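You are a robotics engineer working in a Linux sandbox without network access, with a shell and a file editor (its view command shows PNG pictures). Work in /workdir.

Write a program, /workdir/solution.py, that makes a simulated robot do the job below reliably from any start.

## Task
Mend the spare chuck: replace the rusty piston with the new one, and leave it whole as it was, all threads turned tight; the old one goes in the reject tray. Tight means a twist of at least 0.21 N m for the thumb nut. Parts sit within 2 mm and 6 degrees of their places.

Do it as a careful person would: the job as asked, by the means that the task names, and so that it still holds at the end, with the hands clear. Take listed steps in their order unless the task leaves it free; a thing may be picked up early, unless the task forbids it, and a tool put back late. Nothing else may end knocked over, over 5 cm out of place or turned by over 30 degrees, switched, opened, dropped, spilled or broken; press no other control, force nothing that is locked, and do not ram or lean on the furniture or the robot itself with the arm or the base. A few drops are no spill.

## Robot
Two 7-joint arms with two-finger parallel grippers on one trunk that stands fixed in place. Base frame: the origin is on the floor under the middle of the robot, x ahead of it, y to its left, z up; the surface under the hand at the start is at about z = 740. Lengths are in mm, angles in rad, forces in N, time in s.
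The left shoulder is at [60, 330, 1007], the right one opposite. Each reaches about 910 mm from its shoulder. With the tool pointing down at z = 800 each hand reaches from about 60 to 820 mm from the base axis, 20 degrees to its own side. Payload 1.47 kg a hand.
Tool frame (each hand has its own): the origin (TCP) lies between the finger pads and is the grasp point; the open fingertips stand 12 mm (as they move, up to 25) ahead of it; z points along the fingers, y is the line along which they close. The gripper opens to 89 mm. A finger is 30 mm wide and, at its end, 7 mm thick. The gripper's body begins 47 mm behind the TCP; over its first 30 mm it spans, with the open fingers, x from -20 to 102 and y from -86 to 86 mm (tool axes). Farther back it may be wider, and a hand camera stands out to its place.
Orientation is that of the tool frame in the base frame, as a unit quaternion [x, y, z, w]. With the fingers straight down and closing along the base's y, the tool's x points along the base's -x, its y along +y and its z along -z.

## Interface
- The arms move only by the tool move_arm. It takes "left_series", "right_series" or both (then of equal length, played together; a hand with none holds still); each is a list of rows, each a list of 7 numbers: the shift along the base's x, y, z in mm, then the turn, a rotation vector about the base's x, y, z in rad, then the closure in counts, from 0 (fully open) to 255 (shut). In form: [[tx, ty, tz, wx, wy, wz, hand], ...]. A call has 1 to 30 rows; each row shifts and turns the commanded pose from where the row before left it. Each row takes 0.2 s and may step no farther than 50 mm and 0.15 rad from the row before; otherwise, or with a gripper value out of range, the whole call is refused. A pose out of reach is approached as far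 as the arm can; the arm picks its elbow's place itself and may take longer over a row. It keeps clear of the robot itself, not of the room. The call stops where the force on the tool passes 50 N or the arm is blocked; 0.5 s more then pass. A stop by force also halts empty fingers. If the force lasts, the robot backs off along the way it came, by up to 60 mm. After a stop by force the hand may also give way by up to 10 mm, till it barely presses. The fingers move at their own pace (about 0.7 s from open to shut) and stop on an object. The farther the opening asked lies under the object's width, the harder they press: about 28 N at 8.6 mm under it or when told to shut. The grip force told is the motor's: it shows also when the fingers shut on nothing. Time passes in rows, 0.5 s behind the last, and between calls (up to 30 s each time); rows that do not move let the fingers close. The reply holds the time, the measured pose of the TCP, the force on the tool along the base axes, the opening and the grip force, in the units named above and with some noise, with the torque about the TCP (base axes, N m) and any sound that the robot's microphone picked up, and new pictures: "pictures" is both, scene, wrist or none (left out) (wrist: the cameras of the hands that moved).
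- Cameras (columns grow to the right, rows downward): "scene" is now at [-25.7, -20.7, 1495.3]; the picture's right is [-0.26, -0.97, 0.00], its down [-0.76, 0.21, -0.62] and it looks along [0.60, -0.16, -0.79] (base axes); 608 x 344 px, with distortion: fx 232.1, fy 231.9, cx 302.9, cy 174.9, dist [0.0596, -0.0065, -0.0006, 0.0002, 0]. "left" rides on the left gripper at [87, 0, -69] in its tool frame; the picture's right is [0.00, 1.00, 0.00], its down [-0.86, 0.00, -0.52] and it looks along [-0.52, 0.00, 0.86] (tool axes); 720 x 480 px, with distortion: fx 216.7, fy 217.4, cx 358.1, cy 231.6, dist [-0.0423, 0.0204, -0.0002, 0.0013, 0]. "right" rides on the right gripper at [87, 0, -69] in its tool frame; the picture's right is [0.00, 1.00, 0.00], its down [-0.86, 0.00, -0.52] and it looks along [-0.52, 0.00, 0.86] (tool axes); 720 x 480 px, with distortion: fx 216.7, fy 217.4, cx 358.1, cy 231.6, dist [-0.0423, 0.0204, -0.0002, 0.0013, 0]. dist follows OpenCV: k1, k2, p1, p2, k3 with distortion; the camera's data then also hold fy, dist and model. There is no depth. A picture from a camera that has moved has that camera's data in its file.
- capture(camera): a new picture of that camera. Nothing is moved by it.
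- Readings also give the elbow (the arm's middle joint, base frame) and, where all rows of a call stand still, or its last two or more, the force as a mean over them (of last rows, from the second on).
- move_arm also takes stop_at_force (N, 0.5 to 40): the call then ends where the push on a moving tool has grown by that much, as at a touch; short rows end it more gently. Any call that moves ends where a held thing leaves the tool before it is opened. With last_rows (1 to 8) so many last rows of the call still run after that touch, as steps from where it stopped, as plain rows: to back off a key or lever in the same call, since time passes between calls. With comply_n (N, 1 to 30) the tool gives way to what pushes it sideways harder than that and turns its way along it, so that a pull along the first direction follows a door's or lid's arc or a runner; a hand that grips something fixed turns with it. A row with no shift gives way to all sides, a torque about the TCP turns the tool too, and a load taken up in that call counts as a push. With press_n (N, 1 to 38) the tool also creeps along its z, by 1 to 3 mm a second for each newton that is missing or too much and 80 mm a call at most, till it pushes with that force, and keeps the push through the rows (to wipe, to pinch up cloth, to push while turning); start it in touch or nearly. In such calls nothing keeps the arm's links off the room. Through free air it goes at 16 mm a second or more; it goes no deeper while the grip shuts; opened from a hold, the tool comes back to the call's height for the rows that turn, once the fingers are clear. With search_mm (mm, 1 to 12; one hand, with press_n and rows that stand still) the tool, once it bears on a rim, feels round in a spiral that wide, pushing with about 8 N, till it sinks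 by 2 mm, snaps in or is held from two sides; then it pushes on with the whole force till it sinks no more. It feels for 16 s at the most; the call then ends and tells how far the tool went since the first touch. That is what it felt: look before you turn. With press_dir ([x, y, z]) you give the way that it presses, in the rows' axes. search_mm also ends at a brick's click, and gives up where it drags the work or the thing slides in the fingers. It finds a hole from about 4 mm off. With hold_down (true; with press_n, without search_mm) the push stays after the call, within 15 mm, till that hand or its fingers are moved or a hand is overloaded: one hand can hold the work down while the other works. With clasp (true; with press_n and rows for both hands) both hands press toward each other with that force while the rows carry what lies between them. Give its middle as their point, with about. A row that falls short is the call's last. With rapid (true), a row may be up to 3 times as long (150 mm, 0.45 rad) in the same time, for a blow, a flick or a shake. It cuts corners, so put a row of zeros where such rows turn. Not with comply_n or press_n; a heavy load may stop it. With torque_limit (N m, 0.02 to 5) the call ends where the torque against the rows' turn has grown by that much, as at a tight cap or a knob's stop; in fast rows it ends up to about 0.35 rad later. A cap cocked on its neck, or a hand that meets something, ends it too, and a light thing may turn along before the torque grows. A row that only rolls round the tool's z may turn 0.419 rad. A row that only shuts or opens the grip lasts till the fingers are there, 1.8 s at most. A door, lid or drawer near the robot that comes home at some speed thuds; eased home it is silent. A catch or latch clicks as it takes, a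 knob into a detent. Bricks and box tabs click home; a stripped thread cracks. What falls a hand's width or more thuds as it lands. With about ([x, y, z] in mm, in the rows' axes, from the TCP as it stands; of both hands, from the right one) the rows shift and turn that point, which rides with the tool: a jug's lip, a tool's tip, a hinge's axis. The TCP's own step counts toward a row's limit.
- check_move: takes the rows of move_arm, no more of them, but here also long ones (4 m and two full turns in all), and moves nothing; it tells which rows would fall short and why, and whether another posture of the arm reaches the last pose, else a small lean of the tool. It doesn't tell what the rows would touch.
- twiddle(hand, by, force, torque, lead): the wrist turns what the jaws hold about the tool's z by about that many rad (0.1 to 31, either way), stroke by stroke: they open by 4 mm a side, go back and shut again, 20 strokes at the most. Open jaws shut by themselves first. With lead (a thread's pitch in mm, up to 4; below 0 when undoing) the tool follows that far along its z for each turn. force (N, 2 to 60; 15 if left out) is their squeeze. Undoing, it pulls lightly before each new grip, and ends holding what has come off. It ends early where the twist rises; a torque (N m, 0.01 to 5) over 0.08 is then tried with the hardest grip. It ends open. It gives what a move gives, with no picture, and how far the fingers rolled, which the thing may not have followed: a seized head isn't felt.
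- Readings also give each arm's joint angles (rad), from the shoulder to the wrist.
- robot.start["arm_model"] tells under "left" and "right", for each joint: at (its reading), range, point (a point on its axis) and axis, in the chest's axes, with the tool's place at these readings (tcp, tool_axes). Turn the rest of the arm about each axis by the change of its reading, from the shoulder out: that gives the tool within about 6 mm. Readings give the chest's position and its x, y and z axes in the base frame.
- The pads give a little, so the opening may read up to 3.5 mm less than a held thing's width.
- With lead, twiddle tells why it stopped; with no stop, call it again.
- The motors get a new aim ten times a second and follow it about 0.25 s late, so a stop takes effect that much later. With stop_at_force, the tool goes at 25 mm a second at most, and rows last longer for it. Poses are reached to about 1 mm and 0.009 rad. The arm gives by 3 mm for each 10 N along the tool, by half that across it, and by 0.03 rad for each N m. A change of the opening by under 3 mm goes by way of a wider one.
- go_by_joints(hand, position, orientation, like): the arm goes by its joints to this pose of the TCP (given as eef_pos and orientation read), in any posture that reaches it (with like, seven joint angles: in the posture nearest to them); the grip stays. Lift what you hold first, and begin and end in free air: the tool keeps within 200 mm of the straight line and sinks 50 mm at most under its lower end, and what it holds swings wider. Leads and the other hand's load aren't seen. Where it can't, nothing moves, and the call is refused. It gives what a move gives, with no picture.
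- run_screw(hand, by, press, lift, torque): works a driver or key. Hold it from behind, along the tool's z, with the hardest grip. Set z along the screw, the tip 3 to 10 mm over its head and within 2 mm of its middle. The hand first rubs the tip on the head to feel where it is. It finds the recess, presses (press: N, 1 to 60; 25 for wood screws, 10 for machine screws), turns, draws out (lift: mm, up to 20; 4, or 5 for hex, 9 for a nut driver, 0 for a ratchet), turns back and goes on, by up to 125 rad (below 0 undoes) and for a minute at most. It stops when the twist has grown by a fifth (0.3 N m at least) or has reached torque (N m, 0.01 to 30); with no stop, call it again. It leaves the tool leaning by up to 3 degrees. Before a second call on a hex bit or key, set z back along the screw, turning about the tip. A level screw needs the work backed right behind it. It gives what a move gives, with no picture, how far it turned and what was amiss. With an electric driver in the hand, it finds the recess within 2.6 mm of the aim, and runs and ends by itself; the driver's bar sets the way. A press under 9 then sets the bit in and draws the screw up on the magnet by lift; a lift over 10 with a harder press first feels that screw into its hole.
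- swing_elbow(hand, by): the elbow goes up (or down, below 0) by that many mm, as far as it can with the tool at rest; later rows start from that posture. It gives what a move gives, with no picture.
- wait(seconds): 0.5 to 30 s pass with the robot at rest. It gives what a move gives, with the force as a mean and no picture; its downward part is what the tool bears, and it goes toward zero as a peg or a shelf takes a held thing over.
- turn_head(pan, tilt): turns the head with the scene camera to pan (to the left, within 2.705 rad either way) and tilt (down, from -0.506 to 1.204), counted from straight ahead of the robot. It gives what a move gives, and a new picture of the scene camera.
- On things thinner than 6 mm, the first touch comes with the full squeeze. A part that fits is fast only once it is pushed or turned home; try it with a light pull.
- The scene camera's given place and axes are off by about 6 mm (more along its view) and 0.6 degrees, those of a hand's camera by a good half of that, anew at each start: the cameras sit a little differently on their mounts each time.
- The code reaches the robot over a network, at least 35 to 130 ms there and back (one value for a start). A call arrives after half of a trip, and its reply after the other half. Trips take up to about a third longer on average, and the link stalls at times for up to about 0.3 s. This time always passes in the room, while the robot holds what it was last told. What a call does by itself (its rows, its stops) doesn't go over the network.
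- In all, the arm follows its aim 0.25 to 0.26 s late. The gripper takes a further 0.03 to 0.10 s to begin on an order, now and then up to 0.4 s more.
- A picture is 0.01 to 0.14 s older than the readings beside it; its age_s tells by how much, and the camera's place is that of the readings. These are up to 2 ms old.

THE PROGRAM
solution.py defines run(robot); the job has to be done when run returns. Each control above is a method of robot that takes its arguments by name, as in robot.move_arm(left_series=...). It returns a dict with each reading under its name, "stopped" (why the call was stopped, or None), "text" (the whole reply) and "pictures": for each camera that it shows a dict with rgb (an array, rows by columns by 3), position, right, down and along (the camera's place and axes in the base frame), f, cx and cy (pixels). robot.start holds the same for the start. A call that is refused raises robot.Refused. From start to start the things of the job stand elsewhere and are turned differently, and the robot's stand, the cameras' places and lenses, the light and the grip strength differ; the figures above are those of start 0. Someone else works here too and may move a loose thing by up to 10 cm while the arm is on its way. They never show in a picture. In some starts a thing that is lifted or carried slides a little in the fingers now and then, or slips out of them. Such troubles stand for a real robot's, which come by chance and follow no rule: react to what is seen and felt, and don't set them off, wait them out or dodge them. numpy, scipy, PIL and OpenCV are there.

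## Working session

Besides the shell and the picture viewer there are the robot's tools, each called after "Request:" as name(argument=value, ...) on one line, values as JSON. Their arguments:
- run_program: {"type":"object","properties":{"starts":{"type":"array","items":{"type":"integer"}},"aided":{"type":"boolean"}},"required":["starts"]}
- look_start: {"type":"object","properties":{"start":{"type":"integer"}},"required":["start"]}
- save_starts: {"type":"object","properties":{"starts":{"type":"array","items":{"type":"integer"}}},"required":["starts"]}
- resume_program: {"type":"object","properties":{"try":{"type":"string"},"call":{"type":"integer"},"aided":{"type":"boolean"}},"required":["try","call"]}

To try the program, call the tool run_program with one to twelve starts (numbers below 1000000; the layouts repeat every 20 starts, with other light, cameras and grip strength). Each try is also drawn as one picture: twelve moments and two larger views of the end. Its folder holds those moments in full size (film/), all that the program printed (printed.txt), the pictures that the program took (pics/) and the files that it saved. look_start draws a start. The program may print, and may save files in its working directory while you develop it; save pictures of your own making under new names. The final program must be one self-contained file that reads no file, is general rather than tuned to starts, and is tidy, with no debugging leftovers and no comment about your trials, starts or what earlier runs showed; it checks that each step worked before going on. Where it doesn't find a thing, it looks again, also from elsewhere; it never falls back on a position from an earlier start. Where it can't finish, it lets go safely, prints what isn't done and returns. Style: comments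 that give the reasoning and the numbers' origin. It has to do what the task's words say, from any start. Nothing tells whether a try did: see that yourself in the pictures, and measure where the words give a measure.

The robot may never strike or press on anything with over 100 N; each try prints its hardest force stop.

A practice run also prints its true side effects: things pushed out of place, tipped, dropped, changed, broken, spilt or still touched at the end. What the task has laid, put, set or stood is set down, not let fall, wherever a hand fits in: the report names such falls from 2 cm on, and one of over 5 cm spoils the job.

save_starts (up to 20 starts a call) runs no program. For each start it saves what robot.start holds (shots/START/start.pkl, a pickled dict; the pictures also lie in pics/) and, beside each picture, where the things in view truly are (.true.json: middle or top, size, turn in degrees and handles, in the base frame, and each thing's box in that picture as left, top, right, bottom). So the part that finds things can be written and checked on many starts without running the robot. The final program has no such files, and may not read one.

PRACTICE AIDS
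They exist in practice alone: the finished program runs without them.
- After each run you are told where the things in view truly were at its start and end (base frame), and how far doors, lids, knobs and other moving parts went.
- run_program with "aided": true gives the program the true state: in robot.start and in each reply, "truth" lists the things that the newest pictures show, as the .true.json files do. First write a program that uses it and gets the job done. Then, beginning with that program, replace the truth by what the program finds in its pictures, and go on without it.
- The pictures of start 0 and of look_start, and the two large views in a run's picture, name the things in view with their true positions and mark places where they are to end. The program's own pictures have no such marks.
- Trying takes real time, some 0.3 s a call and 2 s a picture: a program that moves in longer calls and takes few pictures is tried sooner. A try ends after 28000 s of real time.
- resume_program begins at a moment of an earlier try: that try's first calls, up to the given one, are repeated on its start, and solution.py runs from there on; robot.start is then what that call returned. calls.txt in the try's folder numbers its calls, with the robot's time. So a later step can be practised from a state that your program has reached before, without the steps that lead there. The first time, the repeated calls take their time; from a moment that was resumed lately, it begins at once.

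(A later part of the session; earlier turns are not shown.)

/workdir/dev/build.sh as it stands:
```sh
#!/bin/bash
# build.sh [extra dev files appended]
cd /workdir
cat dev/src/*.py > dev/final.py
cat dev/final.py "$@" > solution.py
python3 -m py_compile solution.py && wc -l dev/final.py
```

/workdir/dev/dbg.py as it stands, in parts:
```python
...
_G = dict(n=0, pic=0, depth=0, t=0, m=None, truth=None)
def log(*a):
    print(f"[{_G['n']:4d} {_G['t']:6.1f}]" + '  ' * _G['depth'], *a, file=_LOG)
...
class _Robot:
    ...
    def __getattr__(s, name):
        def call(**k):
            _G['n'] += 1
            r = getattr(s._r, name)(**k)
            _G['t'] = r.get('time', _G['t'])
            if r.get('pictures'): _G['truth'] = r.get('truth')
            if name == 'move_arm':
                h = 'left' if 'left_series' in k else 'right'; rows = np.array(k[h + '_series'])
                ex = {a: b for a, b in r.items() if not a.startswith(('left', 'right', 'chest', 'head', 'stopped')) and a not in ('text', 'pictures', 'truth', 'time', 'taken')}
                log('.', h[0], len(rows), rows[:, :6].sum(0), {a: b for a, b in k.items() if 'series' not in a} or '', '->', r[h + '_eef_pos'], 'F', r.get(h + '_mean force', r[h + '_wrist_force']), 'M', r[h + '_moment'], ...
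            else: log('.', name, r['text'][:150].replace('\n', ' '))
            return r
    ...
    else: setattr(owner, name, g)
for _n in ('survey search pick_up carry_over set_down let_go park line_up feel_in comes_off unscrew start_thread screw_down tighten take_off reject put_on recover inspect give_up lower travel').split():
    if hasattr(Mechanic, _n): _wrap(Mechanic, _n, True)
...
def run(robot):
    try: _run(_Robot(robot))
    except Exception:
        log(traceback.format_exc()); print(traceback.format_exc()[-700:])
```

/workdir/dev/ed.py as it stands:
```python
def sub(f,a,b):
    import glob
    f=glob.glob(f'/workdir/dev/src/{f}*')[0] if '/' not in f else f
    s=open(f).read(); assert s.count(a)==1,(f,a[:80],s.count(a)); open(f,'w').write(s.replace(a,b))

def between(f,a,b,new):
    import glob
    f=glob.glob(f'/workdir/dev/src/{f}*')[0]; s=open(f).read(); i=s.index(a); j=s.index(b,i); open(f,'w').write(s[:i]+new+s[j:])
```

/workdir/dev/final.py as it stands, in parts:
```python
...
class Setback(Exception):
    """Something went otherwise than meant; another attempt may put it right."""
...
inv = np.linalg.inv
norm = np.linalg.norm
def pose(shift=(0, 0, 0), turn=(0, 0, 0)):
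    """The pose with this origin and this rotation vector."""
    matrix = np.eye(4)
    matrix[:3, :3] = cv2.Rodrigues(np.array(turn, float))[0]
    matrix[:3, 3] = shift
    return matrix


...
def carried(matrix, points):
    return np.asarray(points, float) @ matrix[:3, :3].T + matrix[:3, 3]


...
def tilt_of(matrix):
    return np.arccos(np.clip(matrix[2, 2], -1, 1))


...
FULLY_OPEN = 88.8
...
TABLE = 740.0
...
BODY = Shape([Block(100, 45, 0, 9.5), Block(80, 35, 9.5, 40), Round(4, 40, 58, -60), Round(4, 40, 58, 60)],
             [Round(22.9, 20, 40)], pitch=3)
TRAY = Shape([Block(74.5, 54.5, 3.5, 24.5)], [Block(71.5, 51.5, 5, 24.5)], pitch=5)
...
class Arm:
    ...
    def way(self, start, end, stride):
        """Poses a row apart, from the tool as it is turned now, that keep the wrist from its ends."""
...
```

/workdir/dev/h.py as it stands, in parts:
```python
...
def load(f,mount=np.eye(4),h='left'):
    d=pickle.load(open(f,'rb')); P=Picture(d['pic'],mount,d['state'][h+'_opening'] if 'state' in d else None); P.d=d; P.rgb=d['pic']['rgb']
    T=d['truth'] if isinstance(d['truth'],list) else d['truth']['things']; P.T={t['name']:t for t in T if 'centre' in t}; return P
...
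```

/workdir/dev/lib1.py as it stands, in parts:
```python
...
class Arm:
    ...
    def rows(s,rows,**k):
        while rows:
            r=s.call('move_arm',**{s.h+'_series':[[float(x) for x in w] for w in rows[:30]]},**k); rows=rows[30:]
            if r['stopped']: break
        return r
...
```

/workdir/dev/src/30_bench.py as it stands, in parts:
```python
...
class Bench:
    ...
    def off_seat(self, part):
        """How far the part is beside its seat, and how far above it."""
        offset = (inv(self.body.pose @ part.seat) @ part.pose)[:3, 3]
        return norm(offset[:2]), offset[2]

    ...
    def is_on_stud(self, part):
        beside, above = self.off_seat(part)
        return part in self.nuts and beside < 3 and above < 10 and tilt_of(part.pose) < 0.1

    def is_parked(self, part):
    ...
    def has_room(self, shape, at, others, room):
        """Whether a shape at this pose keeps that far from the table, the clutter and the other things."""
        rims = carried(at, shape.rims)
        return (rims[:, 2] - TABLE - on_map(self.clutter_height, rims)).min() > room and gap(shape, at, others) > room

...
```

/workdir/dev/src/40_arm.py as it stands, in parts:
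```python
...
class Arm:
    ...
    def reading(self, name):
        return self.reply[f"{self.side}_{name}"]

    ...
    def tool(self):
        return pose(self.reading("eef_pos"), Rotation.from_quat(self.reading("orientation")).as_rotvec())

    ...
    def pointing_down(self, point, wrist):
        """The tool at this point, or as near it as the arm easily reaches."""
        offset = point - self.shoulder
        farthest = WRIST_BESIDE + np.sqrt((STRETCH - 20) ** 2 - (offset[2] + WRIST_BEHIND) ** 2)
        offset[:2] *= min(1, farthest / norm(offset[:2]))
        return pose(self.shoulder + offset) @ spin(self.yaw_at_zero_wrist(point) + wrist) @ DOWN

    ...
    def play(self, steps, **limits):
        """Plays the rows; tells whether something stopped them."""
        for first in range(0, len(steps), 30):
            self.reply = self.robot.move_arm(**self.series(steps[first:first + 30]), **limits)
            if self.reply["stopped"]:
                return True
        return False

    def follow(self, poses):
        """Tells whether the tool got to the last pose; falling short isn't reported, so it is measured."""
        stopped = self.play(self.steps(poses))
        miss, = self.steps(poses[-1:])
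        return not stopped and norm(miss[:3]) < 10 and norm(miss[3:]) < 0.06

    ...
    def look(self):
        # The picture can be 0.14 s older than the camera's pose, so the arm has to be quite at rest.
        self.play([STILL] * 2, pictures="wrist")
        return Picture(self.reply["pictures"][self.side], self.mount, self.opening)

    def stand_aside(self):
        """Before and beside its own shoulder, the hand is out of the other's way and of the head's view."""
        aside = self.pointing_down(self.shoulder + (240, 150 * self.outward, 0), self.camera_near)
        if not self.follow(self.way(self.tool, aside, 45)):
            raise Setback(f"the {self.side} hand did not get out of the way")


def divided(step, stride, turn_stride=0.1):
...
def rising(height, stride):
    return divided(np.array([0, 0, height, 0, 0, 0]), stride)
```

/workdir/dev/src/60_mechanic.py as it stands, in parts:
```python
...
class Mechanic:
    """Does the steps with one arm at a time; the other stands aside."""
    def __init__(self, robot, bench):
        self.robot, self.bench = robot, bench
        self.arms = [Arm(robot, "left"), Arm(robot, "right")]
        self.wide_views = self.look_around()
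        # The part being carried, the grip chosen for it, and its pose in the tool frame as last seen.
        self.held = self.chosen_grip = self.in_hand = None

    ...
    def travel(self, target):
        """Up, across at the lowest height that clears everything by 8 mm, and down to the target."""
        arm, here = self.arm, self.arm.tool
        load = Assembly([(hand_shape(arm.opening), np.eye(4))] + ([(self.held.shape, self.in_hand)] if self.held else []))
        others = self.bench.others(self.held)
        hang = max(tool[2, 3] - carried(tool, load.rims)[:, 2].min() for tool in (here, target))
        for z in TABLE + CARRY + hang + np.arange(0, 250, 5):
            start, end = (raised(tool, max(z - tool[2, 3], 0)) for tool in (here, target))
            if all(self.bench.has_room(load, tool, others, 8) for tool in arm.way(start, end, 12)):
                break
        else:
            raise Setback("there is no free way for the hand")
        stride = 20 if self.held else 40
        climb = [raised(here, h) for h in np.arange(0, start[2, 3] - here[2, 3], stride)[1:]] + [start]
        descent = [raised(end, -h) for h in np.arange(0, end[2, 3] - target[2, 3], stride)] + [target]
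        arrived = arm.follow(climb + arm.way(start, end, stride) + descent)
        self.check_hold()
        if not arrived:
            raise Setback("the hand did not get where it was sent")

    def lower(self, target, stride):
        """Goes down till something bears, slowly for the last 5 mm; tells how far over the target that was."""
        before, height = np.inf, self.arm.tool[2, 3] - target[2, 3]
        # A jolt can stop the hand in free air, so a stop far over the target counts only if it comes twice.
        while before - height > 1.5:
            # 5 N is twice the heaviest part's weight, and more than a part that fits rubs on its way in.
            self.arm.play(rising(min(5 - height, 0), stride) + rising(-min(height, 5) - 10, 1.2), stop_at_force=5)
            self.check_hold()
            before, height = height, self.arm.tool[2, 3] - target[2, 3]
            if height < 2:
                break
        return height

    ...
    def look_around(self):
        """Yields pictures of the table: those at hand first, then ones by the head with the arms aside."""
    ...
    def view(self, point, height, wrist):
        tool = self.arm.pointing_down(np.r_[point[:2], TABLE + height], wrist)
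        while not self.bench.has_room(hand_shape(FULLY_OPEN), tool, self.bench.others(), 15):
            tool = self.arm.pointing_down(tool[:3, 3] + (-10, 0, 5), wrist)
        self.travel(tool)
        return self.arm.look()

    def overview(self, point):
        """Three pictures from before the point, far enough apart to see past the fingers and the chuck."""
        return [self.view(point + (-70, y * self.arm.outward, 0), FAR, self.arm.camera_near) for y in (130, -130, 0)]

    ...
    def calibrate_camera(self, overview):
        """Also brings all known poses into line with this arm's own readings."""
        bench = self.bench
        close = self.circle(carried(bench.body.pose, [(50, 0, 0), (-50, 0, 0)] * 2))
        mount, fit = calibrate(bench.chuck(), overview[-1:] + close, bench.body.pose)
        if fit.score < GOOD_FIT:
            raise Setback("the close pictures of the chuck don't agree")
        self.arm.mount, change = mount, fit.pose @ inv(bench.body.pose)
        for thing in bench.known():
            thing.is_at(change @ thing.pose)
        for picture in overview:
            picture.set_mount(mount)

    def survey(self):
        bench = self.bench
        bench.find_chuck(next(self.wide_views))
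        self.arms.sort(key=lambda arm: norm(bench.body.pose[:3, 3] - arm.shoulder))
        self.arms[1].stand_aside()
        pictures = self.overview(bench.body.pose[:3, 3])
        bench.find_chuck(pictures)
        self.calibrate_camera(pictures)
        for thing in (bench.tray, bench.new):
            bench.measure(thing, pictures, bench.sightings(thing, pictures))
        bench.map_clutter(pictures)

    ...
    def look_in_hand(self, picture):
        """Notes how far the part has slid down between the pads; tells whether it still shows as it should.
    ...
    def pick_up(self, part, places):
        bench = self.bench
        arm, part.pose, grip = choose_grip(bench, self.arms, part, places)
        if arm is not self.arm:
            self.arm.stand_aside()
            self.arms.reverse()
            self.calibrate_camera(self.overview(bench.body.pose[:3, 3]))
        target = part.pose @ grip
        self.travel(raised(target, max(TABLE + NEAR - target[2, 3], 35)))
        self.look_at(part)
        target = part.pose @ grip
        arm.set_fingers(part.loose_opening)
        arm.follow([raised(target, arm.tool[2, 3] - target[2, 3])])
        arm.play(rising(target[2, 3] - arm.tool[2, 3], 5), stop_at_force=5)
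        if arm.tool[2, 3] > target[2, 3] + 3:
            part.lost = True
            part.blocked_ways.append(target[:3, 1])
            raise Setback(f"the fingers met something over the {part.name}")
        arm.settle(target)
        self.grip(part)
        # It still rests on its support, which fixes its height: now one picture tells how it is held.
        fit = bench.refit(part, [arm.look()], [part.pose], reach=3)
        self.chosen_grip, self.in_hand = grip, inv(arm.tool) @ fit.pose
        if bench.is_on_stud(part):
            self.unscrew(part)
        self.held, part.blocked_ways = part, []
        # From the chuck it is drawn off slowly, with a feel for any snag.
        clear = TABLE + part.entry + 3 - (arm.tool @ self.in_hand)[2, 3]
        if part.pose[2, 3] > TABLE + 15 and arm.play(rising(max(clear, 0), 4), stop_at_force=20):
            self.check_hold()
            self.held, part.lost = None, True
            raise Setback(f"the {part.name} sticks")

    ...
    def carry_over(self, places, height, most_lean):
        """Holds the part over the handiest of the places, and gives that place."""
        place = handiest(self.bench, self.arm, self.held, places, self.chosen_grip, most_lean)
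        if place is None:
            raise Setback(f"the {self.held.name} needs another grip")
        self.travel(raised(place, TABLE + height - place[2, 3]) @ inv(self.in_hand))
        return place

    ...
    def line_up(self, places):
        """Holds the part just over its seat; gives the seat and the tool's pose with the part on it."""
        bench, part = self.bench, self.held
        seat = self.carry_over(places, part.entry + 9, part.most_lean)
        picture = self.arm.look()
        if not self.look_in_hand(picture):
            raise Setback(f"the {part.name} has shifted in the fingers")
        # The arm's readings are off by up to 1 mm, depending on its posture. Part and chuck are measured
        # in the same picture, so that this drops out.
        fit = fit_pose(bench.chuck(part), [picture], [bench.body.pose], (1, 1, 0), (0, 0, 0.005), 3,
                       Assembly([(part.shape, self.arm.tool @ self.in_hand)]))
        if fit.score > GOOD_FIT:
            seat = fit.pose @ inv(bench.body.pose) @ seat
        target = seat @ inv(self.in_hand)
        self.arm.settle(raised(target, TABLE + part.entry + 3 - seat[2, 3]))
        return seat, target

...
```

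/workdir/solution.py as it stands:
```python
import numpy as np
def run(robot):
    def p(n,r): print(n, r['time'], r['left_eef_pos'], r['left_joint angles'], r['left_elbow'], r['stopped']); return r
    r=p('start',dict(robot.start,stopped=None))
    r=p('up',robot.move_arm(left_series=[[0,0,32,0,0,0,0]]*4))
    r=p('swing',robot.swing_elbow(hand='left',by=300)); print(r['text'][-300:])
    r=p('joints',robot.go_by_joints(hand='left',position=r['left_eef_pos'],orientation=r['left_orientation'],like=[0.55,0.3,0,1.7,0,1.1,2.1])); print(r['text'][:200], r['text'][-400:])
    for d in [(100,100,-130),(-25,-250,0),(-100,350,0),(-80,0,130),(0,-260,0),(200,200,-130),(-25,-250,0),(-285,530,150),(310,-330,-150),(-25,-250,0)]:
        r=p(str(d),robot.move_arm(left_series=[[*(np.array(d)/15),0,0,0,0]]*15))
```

```bash
cd /workdir && python3 - <<'E'
exec(open('dev/ed.py').read())
# posture
sub('40','''    def stand_aside(self):
        """Before and beside its own shoulder, the hand is out of the other's way and of the head's view."""
        aside = self.pointing_down(self.shoulder + (240, 150 * self.outward, 0), self.camera_near)
        if not self.follow(self.way(self.tool, aside, 45)):
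            raise Setback(f"the {self.side} hand did not get out of the way")
''','''    def stand_aside(self):
        """Before and beside its own shoulder, the hand is out of the other's way and of the head's view."""
        aside = self.pointing_down(self.shoulder + (240, 150 * self.outward, 0), self.camera_near)
        self.play(rising(max(aside[2, 3] - self.tool[2, 3], 0), 40))
        if not self.follow(self.way(self.tool, aside, 45)):
            raise Setback(f"the {self.side} hand did not get out of the way")
''')
sub('60','''    def lower(self, target, stride):''','''    def square_up(self):
        """The elbow drifts sideways over many moves, till a shoulder joint is at its end; this sets it on top again."""
        arm = self.arm
        if abs(arm.reading("joint angles")[2]) > 0.7:
            # High over the table and 0.5 rad inward from the shoulder, with the third and fifth joints at 0.
            self.travel(arm.pointing_down(arm.shoulder + (420, -230 * arm.outward, 0), np.clip(arm.wrist, -2, 2)))
            arm.reply = self.robot.go_by_joints(hand=arm.side, position=arm.reading("eef_pos"),
                                                orientation=arm.reading("orientation"),
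                                                like=[0.5, 0, 0, 1.9, 0, 1.2, arm.reading("joint angles")[6]])

    def lower(self, target, stride):''')
sub('60','''        self.arms[1].stand_aside()
        pictures''','''        self.arms[1].stand_aside()
        self.square_up()
        pictures''')
sub('60','''            self.arms.reverse()
            self.calibrate_camera(self.overview(bench.body.pose[:3, 3]))
''','''            self.arms.reverse()
        self.square_up()
        if arm is not self.calibrated:
            self.calibrate_camera(self.overview(bench.body.pose[:3, 3]))
''')
sub('60','''        self.arm.mount, change = mount, fit.pose @ inv(bench.body.pose)
''','''        self.calibrated, self.arm.mount, change = self.arm, mount, fit.pose @ inv(bench.body.pose)
''')
sub('60','''        self.wide_views = self.look_around()
''','''        self.wide_views, self.calibrated = self.look_around(), None
''')
sub('60','''        arm.play(rising(target[2, 3] - arm.tool[2, 3], 5), stop_at_force=5)
        if arm.tool[2, 3] > target[2, 3] + 3:
''','''        if all(arm.play(rising(target[2, 3] - arm.tool[2, 3], 5), stop_at_force=5)
               and arm.tool[2, 3] > target[2, 3] + 3 for _ in range(2)):
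''')
sub('60','''        """Up, across at the lowest height that clears everything by 8 mm, and down to the target."""''','''        """Up, across and down, clearing everything by 15 mm: a part may slide about that far and still be held."""''')
sub('60','has_room(load, tool, others, 8)','has_room(load, tool, others, 15)')
sub('60','rising(max(clear, 0), 4)','rising(max(clear, 12), 4)')
sub('60','''        seat = self.carry_over(places, part.entry + 9, part.most_lean)
        picture = self.arm.look()
        if not self.look_in_hand(picture):
            raise Setback(f"the {part.name} has shifted in the fingers")
''','''        seat = self.carry_over(places, part.entry + 12, part.most_lean)
        over_seat, picture = self.arm.tool, self.arm.look()
        if not self.look_in_hand(picture):
            # Steel before steel shows few edges, so the part gets a second look over the table.
            self.travel(pose((-120, 0, 0)) @ over_seat)
            if not self.look_in_hand(self.arm.look()):
                raise Setback(f"the {part.name} has shifted in the fingers")
            self.travel(over_seat)
            picture = self.arm.look()
''')
sub('30','''        beside, above = self.off_seat(part)
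        return part in self.nuts and beside < 3 and above < 10 and tilt_of(part.pose) < 0.1
''','''        """Standing beside the stud, a nut would be 12 mm off it or more."""
        beside, above = self.off_seat(part)
        return part in self.nuts and beside < 8 and above < 10 and tilt_of(part.pose) < 0.15
''')
s=open('dev/dbg.py').read()
s=s.replace("'J7', r[h + '_joint angles'][6],","'J7', r[h + '_joint angles'][6], np.round(r[h + '_joint angles'][:3], 1),")
s=s.replace("('survey search","('square_up survey search")
open('dev/dbg.py','w').write(s)
open('dev/drop.py','w').write('''

# ===== forced drops =====
DROPS, NEAR_RATE, FAR_RATE = 3, 0.035, 0.003
_mi = Mechanic.__init__
def _minit(s, robot, bench):
    _G['m'] = s; _G['drops'] = 0; _G['rng'] = np.random.default_rng(int(abs(robot.start['left_eef_pos'][0] * 1e3 + robot.start['right_eef_pos'][1] * 10)) + SALT); _mi(s, robot, bench)
    _G['from'] = _G['rng'].integers(0, 9); _G['carries'] = 0
Mechanic.__init__ = _minit
_pu = Mechanic.pick_up
def _pick(s, part, places):
    _G['lifted'] = False; _G['carries'] += 1; _pu(s, part, places)
Mechanic.pick_up = _pick
def _move(s, **k):
    call = _Robot.__getattr__(s, 'move_arm'); m = _G['m']
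    if m is None or not getattr(m, 'held', None) or _G['drops'] >= DROPS or _G['carries'] <= _G['from'] or set(k) & {'about', 'pictures', 'press_n'}: return call(**k)
    key = m.arm.side + '_series'; rows = np.array(k[key])
    if m.arm.reading('grip_force') < 20 or m.arm.asked_opening > m.held.width: return call(**k)
    at = (m.arm.tool @ m.in_hand)[:3, 3] + np.cumsum(rows[:, :3], 0)
    for i, p in enumerate(at):
        _G['lifted'] |= p[2] > m.held.pose[2, 3] + 22
        q = carried(inv(m.bench.body.pose), p); t = carried(inv(m.bench.tray.pose), p)
        near = BODY.solids[0].beside(q) < 25 and p[2] > TABLE + m.held.entry or abs(TRAY.solids[0].beside(t)) < 25
        if _G['lifted'] and p[2] > TABLE + 20 and _G['rng'].random() < (NEAR_RATE * (1 if norm(rows[i, :2]) < 5 else 3) if near else FAR_RATE):
            _G['drops'] += 1; j = max(i - 1, 0)
            part = np.vstack([rows[:i + 2], [[0] * 6 + [rows[0, 6]]] * 2])[:30]; part[j:, 6] = 255 * (1 - (m.held.width + 7) / FULLY_OPEN)
            log('FORCED DROP', m.held.name, 'row', i, q); call(**{**k, key: part.tolist()})
            r = dict(call(**{key: [[0] * 6 + [rows[0, 6]]]})); r['stopped'] = 'forced'; return r
    return call(**k)
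_Robot.move_arm = _move
''')
E
echo "SALT=0" > dev/salt.py; dev/build.sh dev/dbg.py dev/salt.py dev/drop.py; python3 dev/vf.py 014_start1 38
```

```text
1343 dev/final.py
38 [550.22  54.29 822.09] 91.2 | truth rusty piston [550.0, 51.0, 791.0] 37 [757.0, 825.0]
```

View /workdir/pics/a.png

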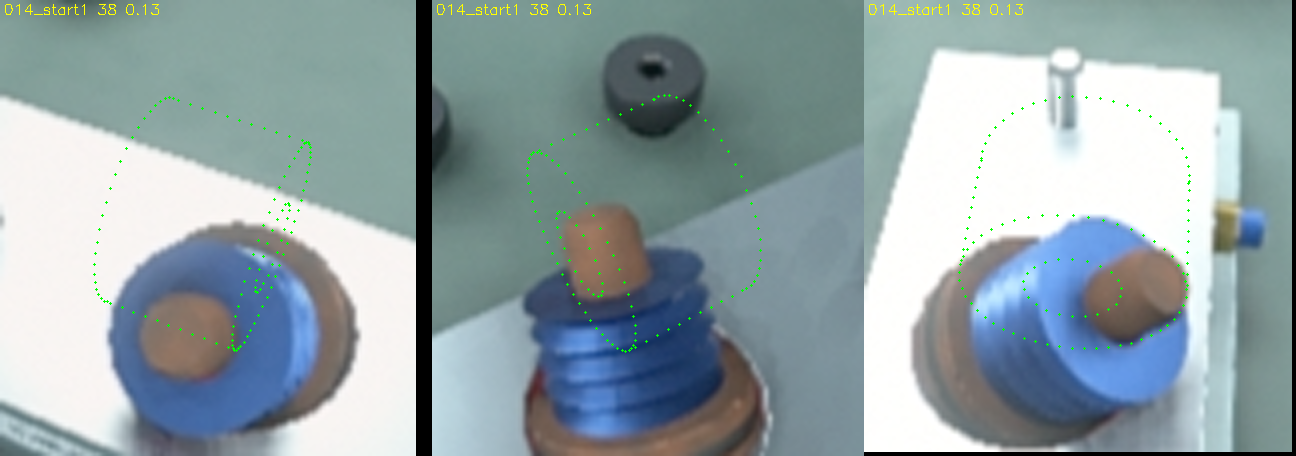

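```bash
cd /workdir && cat >> dev/drop.py <<'E'
class _Abort(Exception): pass
_sb2 = Setback.__init__
def _sb3(s, *a):
    _sb2(s, *a); _G['bad'] = _G.get('bad', 0) + ('nowhere' in a[0]) * 3 + ('no hand' in a[0])
    if _G['bad'] >= 3: raise _Abort(a[0])
Setback.__init__ = _sb3
E
sed -i 's/print(traceback.format_exc()\[-700:\])/print(traceback.format_exc()[-60 if "_Abort" in traceback.format_exc() else -500:])/' dev/dbg.py
dev/build.sh dev/dbg.py dev/salt.py dev/drop.py
```

```text
1343 dev/final.py
```

Request:
run_program(starts=[2,3,4,8,10,14,15,16,17,18,19,11], aided=true)

```text
start 2: the program ran to its end; ended at 789 s after 450 calls; force stops 0; side effects: none; picture: runs/017_start2/film.png
truly, at the start (base frame, mm): new piston middle [359.0, 139.0, 764.0], turned 89.0 degrees; chuck cover middle [560.0, 100.0, 791.0], turned -90.0 degrees; thumb nut middle [560.0, 160.0, 799.0], turned -90.0 degrees; thumb nut middle [560.0, 40.0, 799.0], turned -90.0 degrees; rusty piston middle [560.0, 100.0, 784.0], turned -90.0 degrees; reject tray top [535.0, -150.0, 744.0], turned -90.0 degrees; reject tray middle [535.0, -150.0, 752.0], turned -90.0 degrees; leaflet middle [817.0, 122.0, 873.0], turned -93.0 degrees
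truly, at the end (base frame, mm): new piston middle [560.0, 100.0, 784.0], turned 99.0 degrees; chuck cover middle [561.0, 100.0, 791.0], turned -90.0 degrees; thumb nut middle [560.0, 160.0, 799.0], turned -117.0 degrees; thumb nut middle [560.0, 40.0, 799.0], turned 176.0 degrees; rusty piston middle [534.0, -152.0, 767.0], turned -110.0 degrees; reject tray top [535.0, -150.0, 744.0], turned -90.0 degrees; reject tray middle [535.0, -150.0, 752.0], turned -90.0 degrees; leaflet middle [817.0, 122.0, 873.0], turned -93.0 degrees
Setback: the spring pack slipped out of the fingers.
Setback: the spring pack slipped out of the fingers.
Setback: the rusty piston slipped out of the fingers.
The chuck is mended and the rusty piston is in the reject tray.

start 3: the program ran to its end; ended at 631 s after 352 calls; force stops 0; side effects: none; picture: runs/017_start3/film.png
truly, at the start (base frame, mm): new piston middle [491.0, 117.0, 764.0], turned -114.0 degrees; chuck cover middle [610.0, 100.0, 791.0], turned -90.0 degrees; thumb nut middle [610.0, 160.0, 799.0], turned -90.0 degrees; thumb nut middle [610.0, 40.0, 799.0], turned -90.0 degrees; rusty piston middle [610.0, 100.0, 784.0], turned -90.0 degrees; reject tray top [585.0, -150.0, 744.0], turned -90.0 degrees; reject tray middle [585.0, -150.0, 752.0], turned -90.0 degrees
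truly, at the end (base frame, mm): new piston middle [610.0, 100.0, 784.0], turned -114.0 degrees; chuck cover middle [610.0, 100.0, 791.0], turned -90.0 degrees; thumb nut middle [510.0, 190.0, 749.0], turned -170.0 degrees; thumb nut middle [510.0, 40.0, 749.0], turned 168.0 degrees; rusty piston middle [570.0, -151.0, 767.0], turned -110.0 degrees; reject tray top [585.0, -150.0, 744.0], turned -90.0 degrees; leaflet middle [800.0, 59.0, 873.0], turned -81.0 degrees; reject tray middle [585.0, -150.0, 752.0], turned -90.0 degrees
Setback: the cover slipped out of the fingers.
^^^^^^^^
<run_path>._Abort: the cover is nowhere to be seen

start 4: the program ran to its end; ended at 704 s after 391 calls; force stops 0; side effects: none; picture: runs/017_start4/film.png
truly, at the start (base frame, mm): new piston middle [441.0, 52.0, 764.0], turned -160.0 degrees; chuck cover middle [560.0, 100.0, 791.0], turned -90.0 degrees; thumb nut middle [560.0, 160.0, 799.0], turned -90.0 degrees; thumb nut middle [560.0, 40.0, 799.0], turned -90.0 degrees; rusty piston middle [560.0, 100.0, 784.0], turned -90.0 degrees; reject tray top [535.0, -150.0, 744.0], turned -90.0 degrees; reject tray middle [535.0, -150.0, 752.0], turned -90.0 degrees; leaflet middle [750.0, 19.0, 873.0], turned -80.0 degrees
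truly, at the end (base frame, mm): chuck cover middle [561.0, 99.0, 791.0], turned -90.0 degrees; thumb nut middle [469.0, 148.0, 749.0], turned -71.0 degrees; thumb nut middle [560.0, 40.0, 799.0], turned 170.0 degrees; rusty piston middle [535.0, -150.0, 767.0], turned -110.0 degrees; reject tray top [535.0, -150.0, 744.0], turned -90.0 degrees; leaflet middle [750.0, 19.0, 873.0], turned -80.0 degrees; reject tray middle [535.0, -150.0, 752.0], turned -90.0 degrees
Setback: the spring pack slipped out of the fingers.
Setback: the thumb nut slipped out of the fingers.
Setback: no hand can get at the thumb nut.
Setback: no hand can get at the thumb nut.
^^^^^^^
<run_path>._Abort: no hand can get at the thumb nut

start 8: the program ran to its end; ended at 926 s after 496 calls; force stops 0; side effects: none; picture: runs/017_start8/film.png
truly, at the start (base frame, mm): new piston middle [675.0, 320.0, 764.0], turned 22.0 degrees; chuck cover middle [610.0, 150.0, 791.0], turned -90.0 degrees; thumb nut middle [610.0, 210.0, 799.0], turned -90.0 degrees; thumb nut middle [610.0, 90.0, 799.0], turned -90.0 degrees; rusty piston middle [610.0, 150.0, 784.0], turned -90.0 degrees; reject tray top [585.0, -100.0, 744.0], turned -90.0 degrees; reject tray middle [585.0, -100.0, 752.0], turned -90.0 degrees
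truly, at the end (base frame, mm): new piston middle [610.0, 150.0, 784.0], turned 2.0 degrees; chuck cover middle [610.0, 150.0, 791.0], turned 90.0 degrees; thumb nut middle [610.0, 210.0, 799.0], turned 172.0 degrees; thumb nut middle [610.0, 90.0, 799.0], turned 140.0 degrees; rusty piston middle [585.0, -102.0, 767.0], turned -110.0 degrees; reject tray top [585.0, -100.0, 744.0], turned -90.0 degrees; reject tray middle [585.0, -100.0, 752.0], turned -90.0 degrees; leaflet middle [926.0, 134.0, 873.0], turned -87.0 degrees
Setback: the spring pack slipped out of the fingers.
Setback: the cover slipped out of the fingers.
Setback: the cover slipped out of the fingers.
Setback: the thumb nut is not where it was expected.
Setback: the thumb nut is not where it was expected.
The chuck is mended and the rusty piston is in the reject tray.

start 10: the program ran to its end; ended at 920 s after 526 calls; force stops 0; side effects: none; picture: runs/017_start10/film.png
truly, at the start (base frame, mm): new piston middle [470.0, 149.0, 764.0], turned -76.0 degrees; chuck cover middle [560.0, 100.0, 791.0], turned -90.0 degrees; thumb nut middle [560.0, 160.0, 799.0], turned -90.0 degrees; thumb nut middle [560.0, 40.0, 799.0], turned -90.0 degrees; rusty piston middle [560.0, 100.0, 784.0], turned -90.0 degrees; reject tray top [535.0, -150.0, 744.0], turned -90.0 degrees; reject tray middle [535.0, -150.0, 752.0], turned -90.0 degrees
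truly, at the end (base frame, mm): new piston middle [560.0, 99.0, 784.0], turned -75.0 degrees; chuck cover middle [561.0, 99.0, 791.0], turned -90.0 degrees; thumb nut middle [560.0, 160.0, 799.0], turned -16.0 degrees; thumb nut middle [560.0, 40.0, 799.0], turned 159.0 degrees; rusty piston middle [536.0, -152.0, 767.0], turned -110.0 degrees; reject tray top [535.0, -150.0, 744.0], turned -90.0 degrees; reject tray middle [535.0, -150.0, 752.0], turned -90.0 degrees; leaflet middle [845.0, -5.0, 873.0], turned -97.0 degrees
Setback: the thumb nut slipped out of the fingers.
Setback: the thumb nut slipped out of the fingers.
Setback: the thumb nut slipped out of the fingers.
Setback: the thumb nut needs another grip.
Setback: the thumb nut slipped out of the fingers.
Setback: the fingers did not close on the thumb nut.
The chuck is mended and the rusty piston is in the reject tray.

start 14: the program ran to its end; ended at 622 s after 339 calls; force stops 0; side effects: none; picture: runs/017_start14/film.png
truly, at the start (base frame, mm): new piston middle [420.0, 109.0, 764.0], turned -159.0 degrees; chuck cover middle [560.0, -50.0, 791.0], turned -90.0 degrees; thumb nut middle [560.0, 10.0, 799.0], turned -90.0 degrees; thumb nut middle [560.0, -110.0, 799.0], turned -90.0 degrees; rusty piston middle [560.0, -50.0, 784.0], turned -90.0 degrees; reject tray top [535.0, -300.0, 744.0], turned -90.0 degrees; reject tray middle [535.0, -300.0, 752.0], turned -90.0 degrees; leaflet middle [840.0, -179.0, 873.0], turned -75.0 degrees
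truly, at the end (base frame, mm): new piston middle [560.0, -50.0, 784.0], turned 170.0 degrees; chuck cover middle [560.0, -50.0, 791.0], turned -90.0 degrees; thumb nut middle [459.0, 30.0, 749.0], turned -173.0 degrees; thumb nut middle [438.0, -40.0, 749.0], turned -77.0 degrees; rusty piston middle [535.0, -299.0, 767.0], turned -110.0 degrees; reject tray top [535.0, -300.0, 744.0], turned -90.0 degrees; leaflet middle [840.0, -179.0, 873.0], turned -75.0 degrees; reject tray middle [535.0, -300.0, 752.0], turned -90.0 degrees; spring clamp middle [910.0, -521.0, 752.0], turned 70.0 degrees
Setback: the cover slipped out of the fingers.
^^^^^^^^
<run_path>._Abort: the cover is nowhere to be seen

start 15: the program ran to its end; ended at 655 s after 353 calls; force stops 0; side effects: none; picture: runs/017_start15/film.png
truly, at the start (base frame, mm): new piston middle [431.0, -6.0, 764.0], turned -152.0 degrees; chuck cover middle [560.0, 0.0, 791.0], turned -90.0 degrees; thumb nut middle [560.0, 60.0, 799.0], turned -90.0 degrees; thumb nut middle [560.0, -60.0, 799.0], turned -90.0 degrees; rusty piston middle [560.0, 0.0, 784.0], turned -90.0 degrees; reject tray top [535.0, -250.0, 744.0], turned -90.0 degrees; reject tray middle [535.0, -250.0, 752.0], turned -90.0 degrees
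truly, at the end (base frame, mm): new piston middle [560.0, 0.0, 784.0], turned -142.0 degrees; chuck cover middle [560.0, -1.0, 791.0], turned -90.0 degrees; thumb nut middle [461.0, 72.0, 749.0], turned -168.0 degrees; thumb nut middle [460.0, -80.0, 749.0], turned 178.0 degrees; rusty piston middle [536.0, -215.0, 767.0], turned -90.0 degrees; reject tray top [535.0, -250.0, 744.0], turned -90.0 degrees; leaflet middle [816.0, 76.0, 873.0], turned -104.0 degrees; reject tray middle [535.0, -250.0, 752.0], turned -90.0 degrees
Setback: the cover slipped out of the fingers.
^^^^^^^^
<run_path>._Abort: the cover is nowhere to be seen

start 16: the program ran to its end; ended at 881 s after 512 calls; force stops 0; side effects: none; picture: runs/017_start16/film.png
truly, at the start (base frame, mm): new piston middle [440.0, 111.0, 764.0], turned -152.0 degrees; chuck cover middle [560.0, 50.0, 791.0], turned -90.0 degrees; thumb nut middle [560.0, 110.0, 799.0], turned -90.0 degrees; thumb nut middle [560.0, -10.0, 799.0], turned -90.0 degrees; rusty piston middle [560.0, 50.0, 784.0], turned -90.0 degrees; reject tray top [535.0, -200.0, 744.0], turned -90.0 degrees; reject tray middle [535.0, -200.0, 752.0], turned -90.0 degrees
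truly, at the end (base frame, mm): new piston middle [560.0, 50.0, 784.0], turned -153.0 degrees; chuck cover middle [561.0, 50.0, 791.0], turned -90.0 degrees; thumb nut middle [560.0, 110.0, 799.0], turned -110.0 degrees; thumb nut middle [560.0, -10.0, 799.0], turned 155.0 degrees; rusty piston middle [534.0, -200.0, 767.0], turned -176.0 degrees; reject tray top [535.0, -200.0, 744.0], turned -90.0 degrees; reject tray middle [535.0, -200.0, 752.0], turned -90.0 degrees; leaflet middle [835.0, -72.0, 873.0], turned -109.0 degrees
Setback: the rusty piston slipped out of the fingers.
Setback: the rusty piston slipped out of the fingers.
Setback: the rusty piston slipped out of the fingers.
Setback: the rusty piston needs another grip.
Setback: the rusty piston could not be set down quite upright.
The chuck is mended and the rusty piston is in the reject tray.

start 17: the program ran to its end; ended at 659 s after 370 calls; force stops 0; side effects: none; picture: runs/017_start17/film.png
truly, at the start (base frame, mm): new piston middle [453.0, 26.0, 764.0], turned -6.0 degrees; chuck cover middle [610.0, 0.0, 791.0], turned -90.0 degrees; thumb nut middle [610.0, 60.0, 799.0], turned -90.0 degrees; thumb nut middle [610.0, -60.0, 799.0], turned -90.0 degrees; rusty piston middle [610.0, 0.0, 784.0], turned -90.0 degrees; reject tray top [585.0, -250.0, 744.0], turned -90.0 degrees; reject tray middle [585.0, -250.0, 752.0], turned -90.0 degrees
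truly, at the end (base frame, mm): new piston middle [610.0, 0.0, 784.0], turned -6.0 degrees; chuck cover middle [610.0, 0.0, 791.0], turned -90.0 degrees; thumb nut middle [610.0, 60.0, 799.0], turned 153.0 degrees; thumb nut middle [610.0, -60.0, 799.0], turned -127.0 degrees; rusty piston middle [571.0, -216.0, 767.0], turned 160.0 degrees; reject tray top [585.0, -250.0, 744.0], turned -90.0 degrees; reject tray middle [585.0, -250.0, 752.0], turned -90.0 degrees
The chuck is mended and the rusty piston is in the reject tray.

start 18: the program ran to its end; ended at 731 s after 420 calls; force stops 0; side effects: none; picture: runs/017_start18/film.png
truly, at the start (base frame, mm): new piston middle [454.0, 194.0, 764.0], turned 89.0 degrees; chuck cover middle [610.0, 0.0, 791.0], turned -90.0 degrees; thumb nut middle [610.0, 60.0, 799.0], turned -90.0 degrees; thumb nut middle [610.0, -60.0, 799.0], turned -90.0 degrees; rusty piston middle [610.0, 0.0, 784.0], turned -90.0 degrees; reject tray top [585.0, -250.0, 744.0], turned -90.0 degrees; reject tray middle [585.0, -250.0, 752.0], turned -90.0 degrees
truly, at the end (base frame, mm): new piston middle [610.0, 0.0, 784.0], turned 69.0 degrees; chuck cover middle [610.0, 1.0, 791.0], turned -90.0 degrees; thumb nut middle [495.0, 54.0, 749.0], turned -55.0 degrees; thumb nut middle [610.0, -60.0, 799.0], turned -67.0 degrees; rusty piston middle [584.0, -250.0, 767.0], turned -120.0 degrees; reject tray top [585.0, -250.0, 744.0], turned -90.0 degrees; leaflet middle [806.0, 64.0, 873.0], turned -87.0 degrees; reject tray middle [585.0, -250.0, 752.0], turned -90.0 degrees
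Setback: the thumb nut slipped out of the fingers.
Setback: the thumb nut needs another grip.
Setback: the thumb nut slipped out of the fingers.
Setback: no hand can get at the thumb nut.
Setback: no hand can get at the thumb nut.
^^^^^^^
<run_path>._Abort: no hand can get at the thumb nut

start 19: the program ran to its end; ended at 454 s after 227 calls; force stops 0; side effects: none; picture: runs/017_start19/film.png
truly, at the start (base frame, mm): new piston middle [468.0, 101.0, 764.0], turned 20.0 degrees; chuck cover middle [610.0, 50.0, 791.0], turned -90.0 degrees; thumb nut middle [610.0, 110.0, 799.0], turned -90.0 degrees; thumb nut middle [610.0, -10.0, 799.0], turned -90.0 degrees; rusty piston middle [610.0, 50.0, 784.0], turned -90.0 degrees; reject tray top [585.0, -200.0, 744.0], turned -90.0 degrees; reject tray middle [585.0, -200.0, 752.0], turned -90.0 degrees
truly, at the end (base frame, mm): new piston middle [468.0, 101.0, 764.0], turned 20.0 degrees; disc spring pack middle [610.0, 50.0, 783.0], turned -90.0 degrees; chuck cover middle [610.0, 50.0, 791.0], turned -90.0 degrees; thumb nut middle [431.0, 30.0, 749.0], turned 168.0 degrees; thumb nut middle [501.0, 29.0, 749.0], turned -178.0 degrees; rusty piston middle [610.0, 50.0, 783.0], turned -90.0 degrees; reject tray top [585.0, -200.0, 744.0], turned -90.0 degrees; leaflet middle [899.0, 109.0, 873.0], turned -88.0 degrees; reject tray middle [585.0, -200.0, 752.0], turned -90.0 degrees
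Setback: the cover slipped out of the fingers.
^^^^^^^^
<run_path>._Abort: the cover is nowhere to be seen

start 11: the program ran to its end; ended at 381 s after 174 calls; force stops 0; side effects: none; picture: runs/017_start11/film.png
truly, at the start (base frame, mm): new piston middle [524.0, 317.0, 764.0], turned -102.0 degrees; chuck cover middle [610.0, 50.0, 791.0], turned -90.0 degrees; thumb nut middle [610.0, 110.0, 799.0], turned -90.0 degrees; thumb nut middle [610.0, -10.0, 799.0], turned -90.0 degrees; rusty piston middle [610.0, 50.0, 784.0], turned -90.0 degrees; reject tray top [585.0, -200.0, 744.0], turned -90.0 degrees; reject tray middle [585.0, -200.0, 752.0], turned -90.0 degrees; leaflet middle [767.0, 99.0, 873.0], turned -87.0 degrees
truly, at the end (base frame, mm): new piston middle [524.0, 317.0, 764.0], turned -102.0 degrees; chuck cover middle [610.0, 50.0, 791.0], turned -90.0 degrees; thumb nut middle [610.0, 110.0, 799.0], turned -90.0 degrees; thumb nut middle [610.0, -10.0, 807.0], turned -139.0 degrees; rusty piston middle [610.0, 50.0, 784.0], turned -90.0 degrees; reject tray top [585.0, -200.0, 744.0], turned -90.0 degrees; water pump pliers middle [980.0, 509.0, 748.0], turned -99.0 degrees; leaflet middle [784.0, 101.0, 873.0], turned -89.0 degrees
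Setback: the thumb nut slipped out of the fingers.
^^^^
<run_path>._Abort: the thumb nut is nowhere to be seen
```

```bash
cd /workdir && for s in 2 3 4 8 10 11 14 15 16 18 19; do echo "== $s"; grep -h 'FORCED\|SETBACK' runs/017_start$s/log.txt | sed 's/  */ /g' | cut -c1-90 | tr '\n' ';'; echo; done; grep -c go_by_joints runs/017_*/log.txt | tr '\n' ' '; python3 - <<'E'
import pickle,glob
last=None
for n in range(1,200):
    try: d=pickle.load(open(f'runs/017_start11/p{n}.pkl','rb'))
    except: break
    T=d['truth'] or []; T=T if isinstance(T,list) else T['things']
    for t in T:
        if t['name']=='leaflet' and t.get('centre')!=last: last=t.get('centre'); print(n,d['call'],t)
E
```

```text
== 2
[ 141 292.8] FORCED DROP spring pack row 5 [-45.17 55.69 85. ];[ 144 297.6] SETBACK the spring pack slipped out of the fingers;[ 168 336.8] FORCED DROP spring pack row 2 [-39.18 47.68 80. ];[ 171 341.1] SETBACK the spring pack slipped out of the fingers;[ 214 407.1] FORCED DROP rusty piston row 0 [-0.06 0.84 62.2 ];[ 217 410.8] SETBACK the rusty piston slipped out of the fingers;
== 3
[ 250 443.9] FORCED DROP cover row 0 [-0.13 -0.28 69.99];[ 254 449.4] SETBACK the cover slipped out of the fingers;[ 352 631.5] SETBACK the cover is nowhere to be seen;
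== 4
[ 206 383.4] FORCED DROP spring pack row 15 [-0.25 0.51 85. ];[ 209 390.3] SETBACK the spring pack slipped out of the fingers;[ 346 607.3] FORCED DROP thumb nut row 12 [54.25 19.34 75. ];[ 349 613.5] SETBACK the thumb nut slipped out of the fingers;[ 363 638.4] SETBACK no hand can get at the thumb nut;[ 377 671.2] SETBACK no hand can get at the thumb nut;[ 391 703.9] SETBACK no hand can get at the thumb nut;
== 8
[ 215 416.8] FORCED DROP spring pack row 12 [-12.75 12.4 85. ];[ 218 423.3] SETBACK the spring pack slipped out of the fingers;[ 266 497.6] FORCED DROP cover row 15 [ 0. -0. 85.];[ 269 504.7] SETBACK the cover slipped out of the fingers;[ 299 562.6] FORCED DROP cover row 5 [-1.06 68.67 85.32];[ 302 567.7] SETBACK the cover slipped out of the fingers;[ 336 627.0] SETBACK the thumb nut is not where it was expected;[ 414 772.0] SETBACK the thumb nut is not where it was expected;
== 10
[ 322 565.4] FORCED DROP thumb nut row 11 [51.2 35.66 75. ];[ 325 571.5] SETBACK the thumb nut slipped out of the fingers;[ 352 614.1] FORCED DROP thumb nut row 5 [45.16 64.23 75. ];[ 355 619.1] SETBACK the thumb nut slipped out of the fingers;[ 382 661.6] FORCED DROP thumb nut row 10 [47.3 48.89 75. ];[ 385 667.5] SETBACK the thumb nut slipped out of the fingers;[ 409 709.3] SETBACK the thumb nut needs another grip;[ 411 715.2] SETBACK the thumb nut slipped out of the fingers;[ 436 759.0] SETBACK the fingers did not close on the thumb nut;
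== 11
[ 61 144.8] FORCED DROP thumb nut row 3 [-59.59 -1.76 77. ];[ 64 149.0] SETBACK the thumb nut slipped out of the fingers;[ 174 381.0] SETBACK the thumb nut is nowhere to be seen;
== 14
[ 230 421.3] FORCED DROP cover row 0 [ 0.11 0.1 70.29];[ 235 427.6] SETBACK the cover slipped out of the fingers;[ 339 621.8] SETBACK the cover is nowhere to be seen;
== 15
[ 240 445.9] FORCED DROP cover row 1 [-0.33 0.31 73.14];[ 249 455.9] SETBACK the cover slipped out of the fingers;[ 353 654.5] SETBACK the cover is nowhere to be seen;
== 16
[ 179 332.0] FORCED DROP rusty piston row 10 [-153.47 24.82 75. ];[ 182 337.9] SETBACK the rusty piston slipped out of the fingers;[ 203 374.6] FORCED DROP rusty piston row 3 [-149.57 8.79 55. ];[ 206 379.0] SETBACK the rusty piston slipped out of the fingers;[ 229 417.3] FORCED DROP rusty piston row 6 [-194.63 35.19 55. ];[ 232 422.3] SETBACK the rusty piston slipped out of the fingers;[ 261 471.4] SETBACK the rusty piston needs another grip;[ 269 485.1] SETBACK the rusty piston could not be set down quite upright;
== 18
[ 246 441.4] FORCED DROP thumb nut row 0 [-59.54 -0.08 61.06];[ 253 452.7] FORCED DROP thumb nut row 6 [-62.33 -2.83 71.23];[ 256 457.9] SETBACK the thumb nut slipped out of the fingers;[ 289 499.9] SETBACK the thumb nut needs another grip;[ 375 637.7] FORCED DROP thumb nut row 9 [60.03 0.07 75. ];[ 378 643.3] SETBACK the thumb nut slipped out of the fingers;[ 392 665.5] SETBACK no hand can get at the thumb nut;[ 406 698.1] SETBACK no hand can get at the thumb nut;[ 420 730.8] SETBACK no hand can get at the thumb nut;
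== 19
[ 135 282.8] SETBACK the cover slipped out of the fingers;[ 227 454.4] SETBACK the cover is nowhere to be seen;
runs/017_start10/log.txt:3 runs/017_start11/log.txt:1 runs/017_start14/log.txt:1 runs/017_start15/log.txt:1 runs/017_start16/log.txt:1 runs/017_start17/log.txt:1 runs/017_start18/log.txt:1 runs/017_start19/log.txt:1 runs/017_start2/log.txt:2 runs/017_start3/log.txt:2 runs/017_start4/log.txt:2 runs/017_start8/log.txt:2 4 4 {'name': 'leaflet', 'centre': [767.0, 99.0, 873.0], 'size': [420.0, 193.0, 265.0], 'yaw': -87.0, 'tilt': 0, 'foot_top_z': [740.0, 1005.0]}
27 96 {'name': 'leaflet', 'centre': [781.0, 100.0, 873.0], 'size': [420.0, 193.0, 265.0], 'yaw': -88.0, 'tilt': 0, 'foot_top_z': [740.0, 1005.0]}
30 102 {'name': 'leaflet', 'centre': [784.0, 101.0, 873.0], 'size': [420.0, 193.0, 265.0], 'yaw': -89.0, 'tilt': 0, 'foot_top_z': [740.0, 1005.0]}
```

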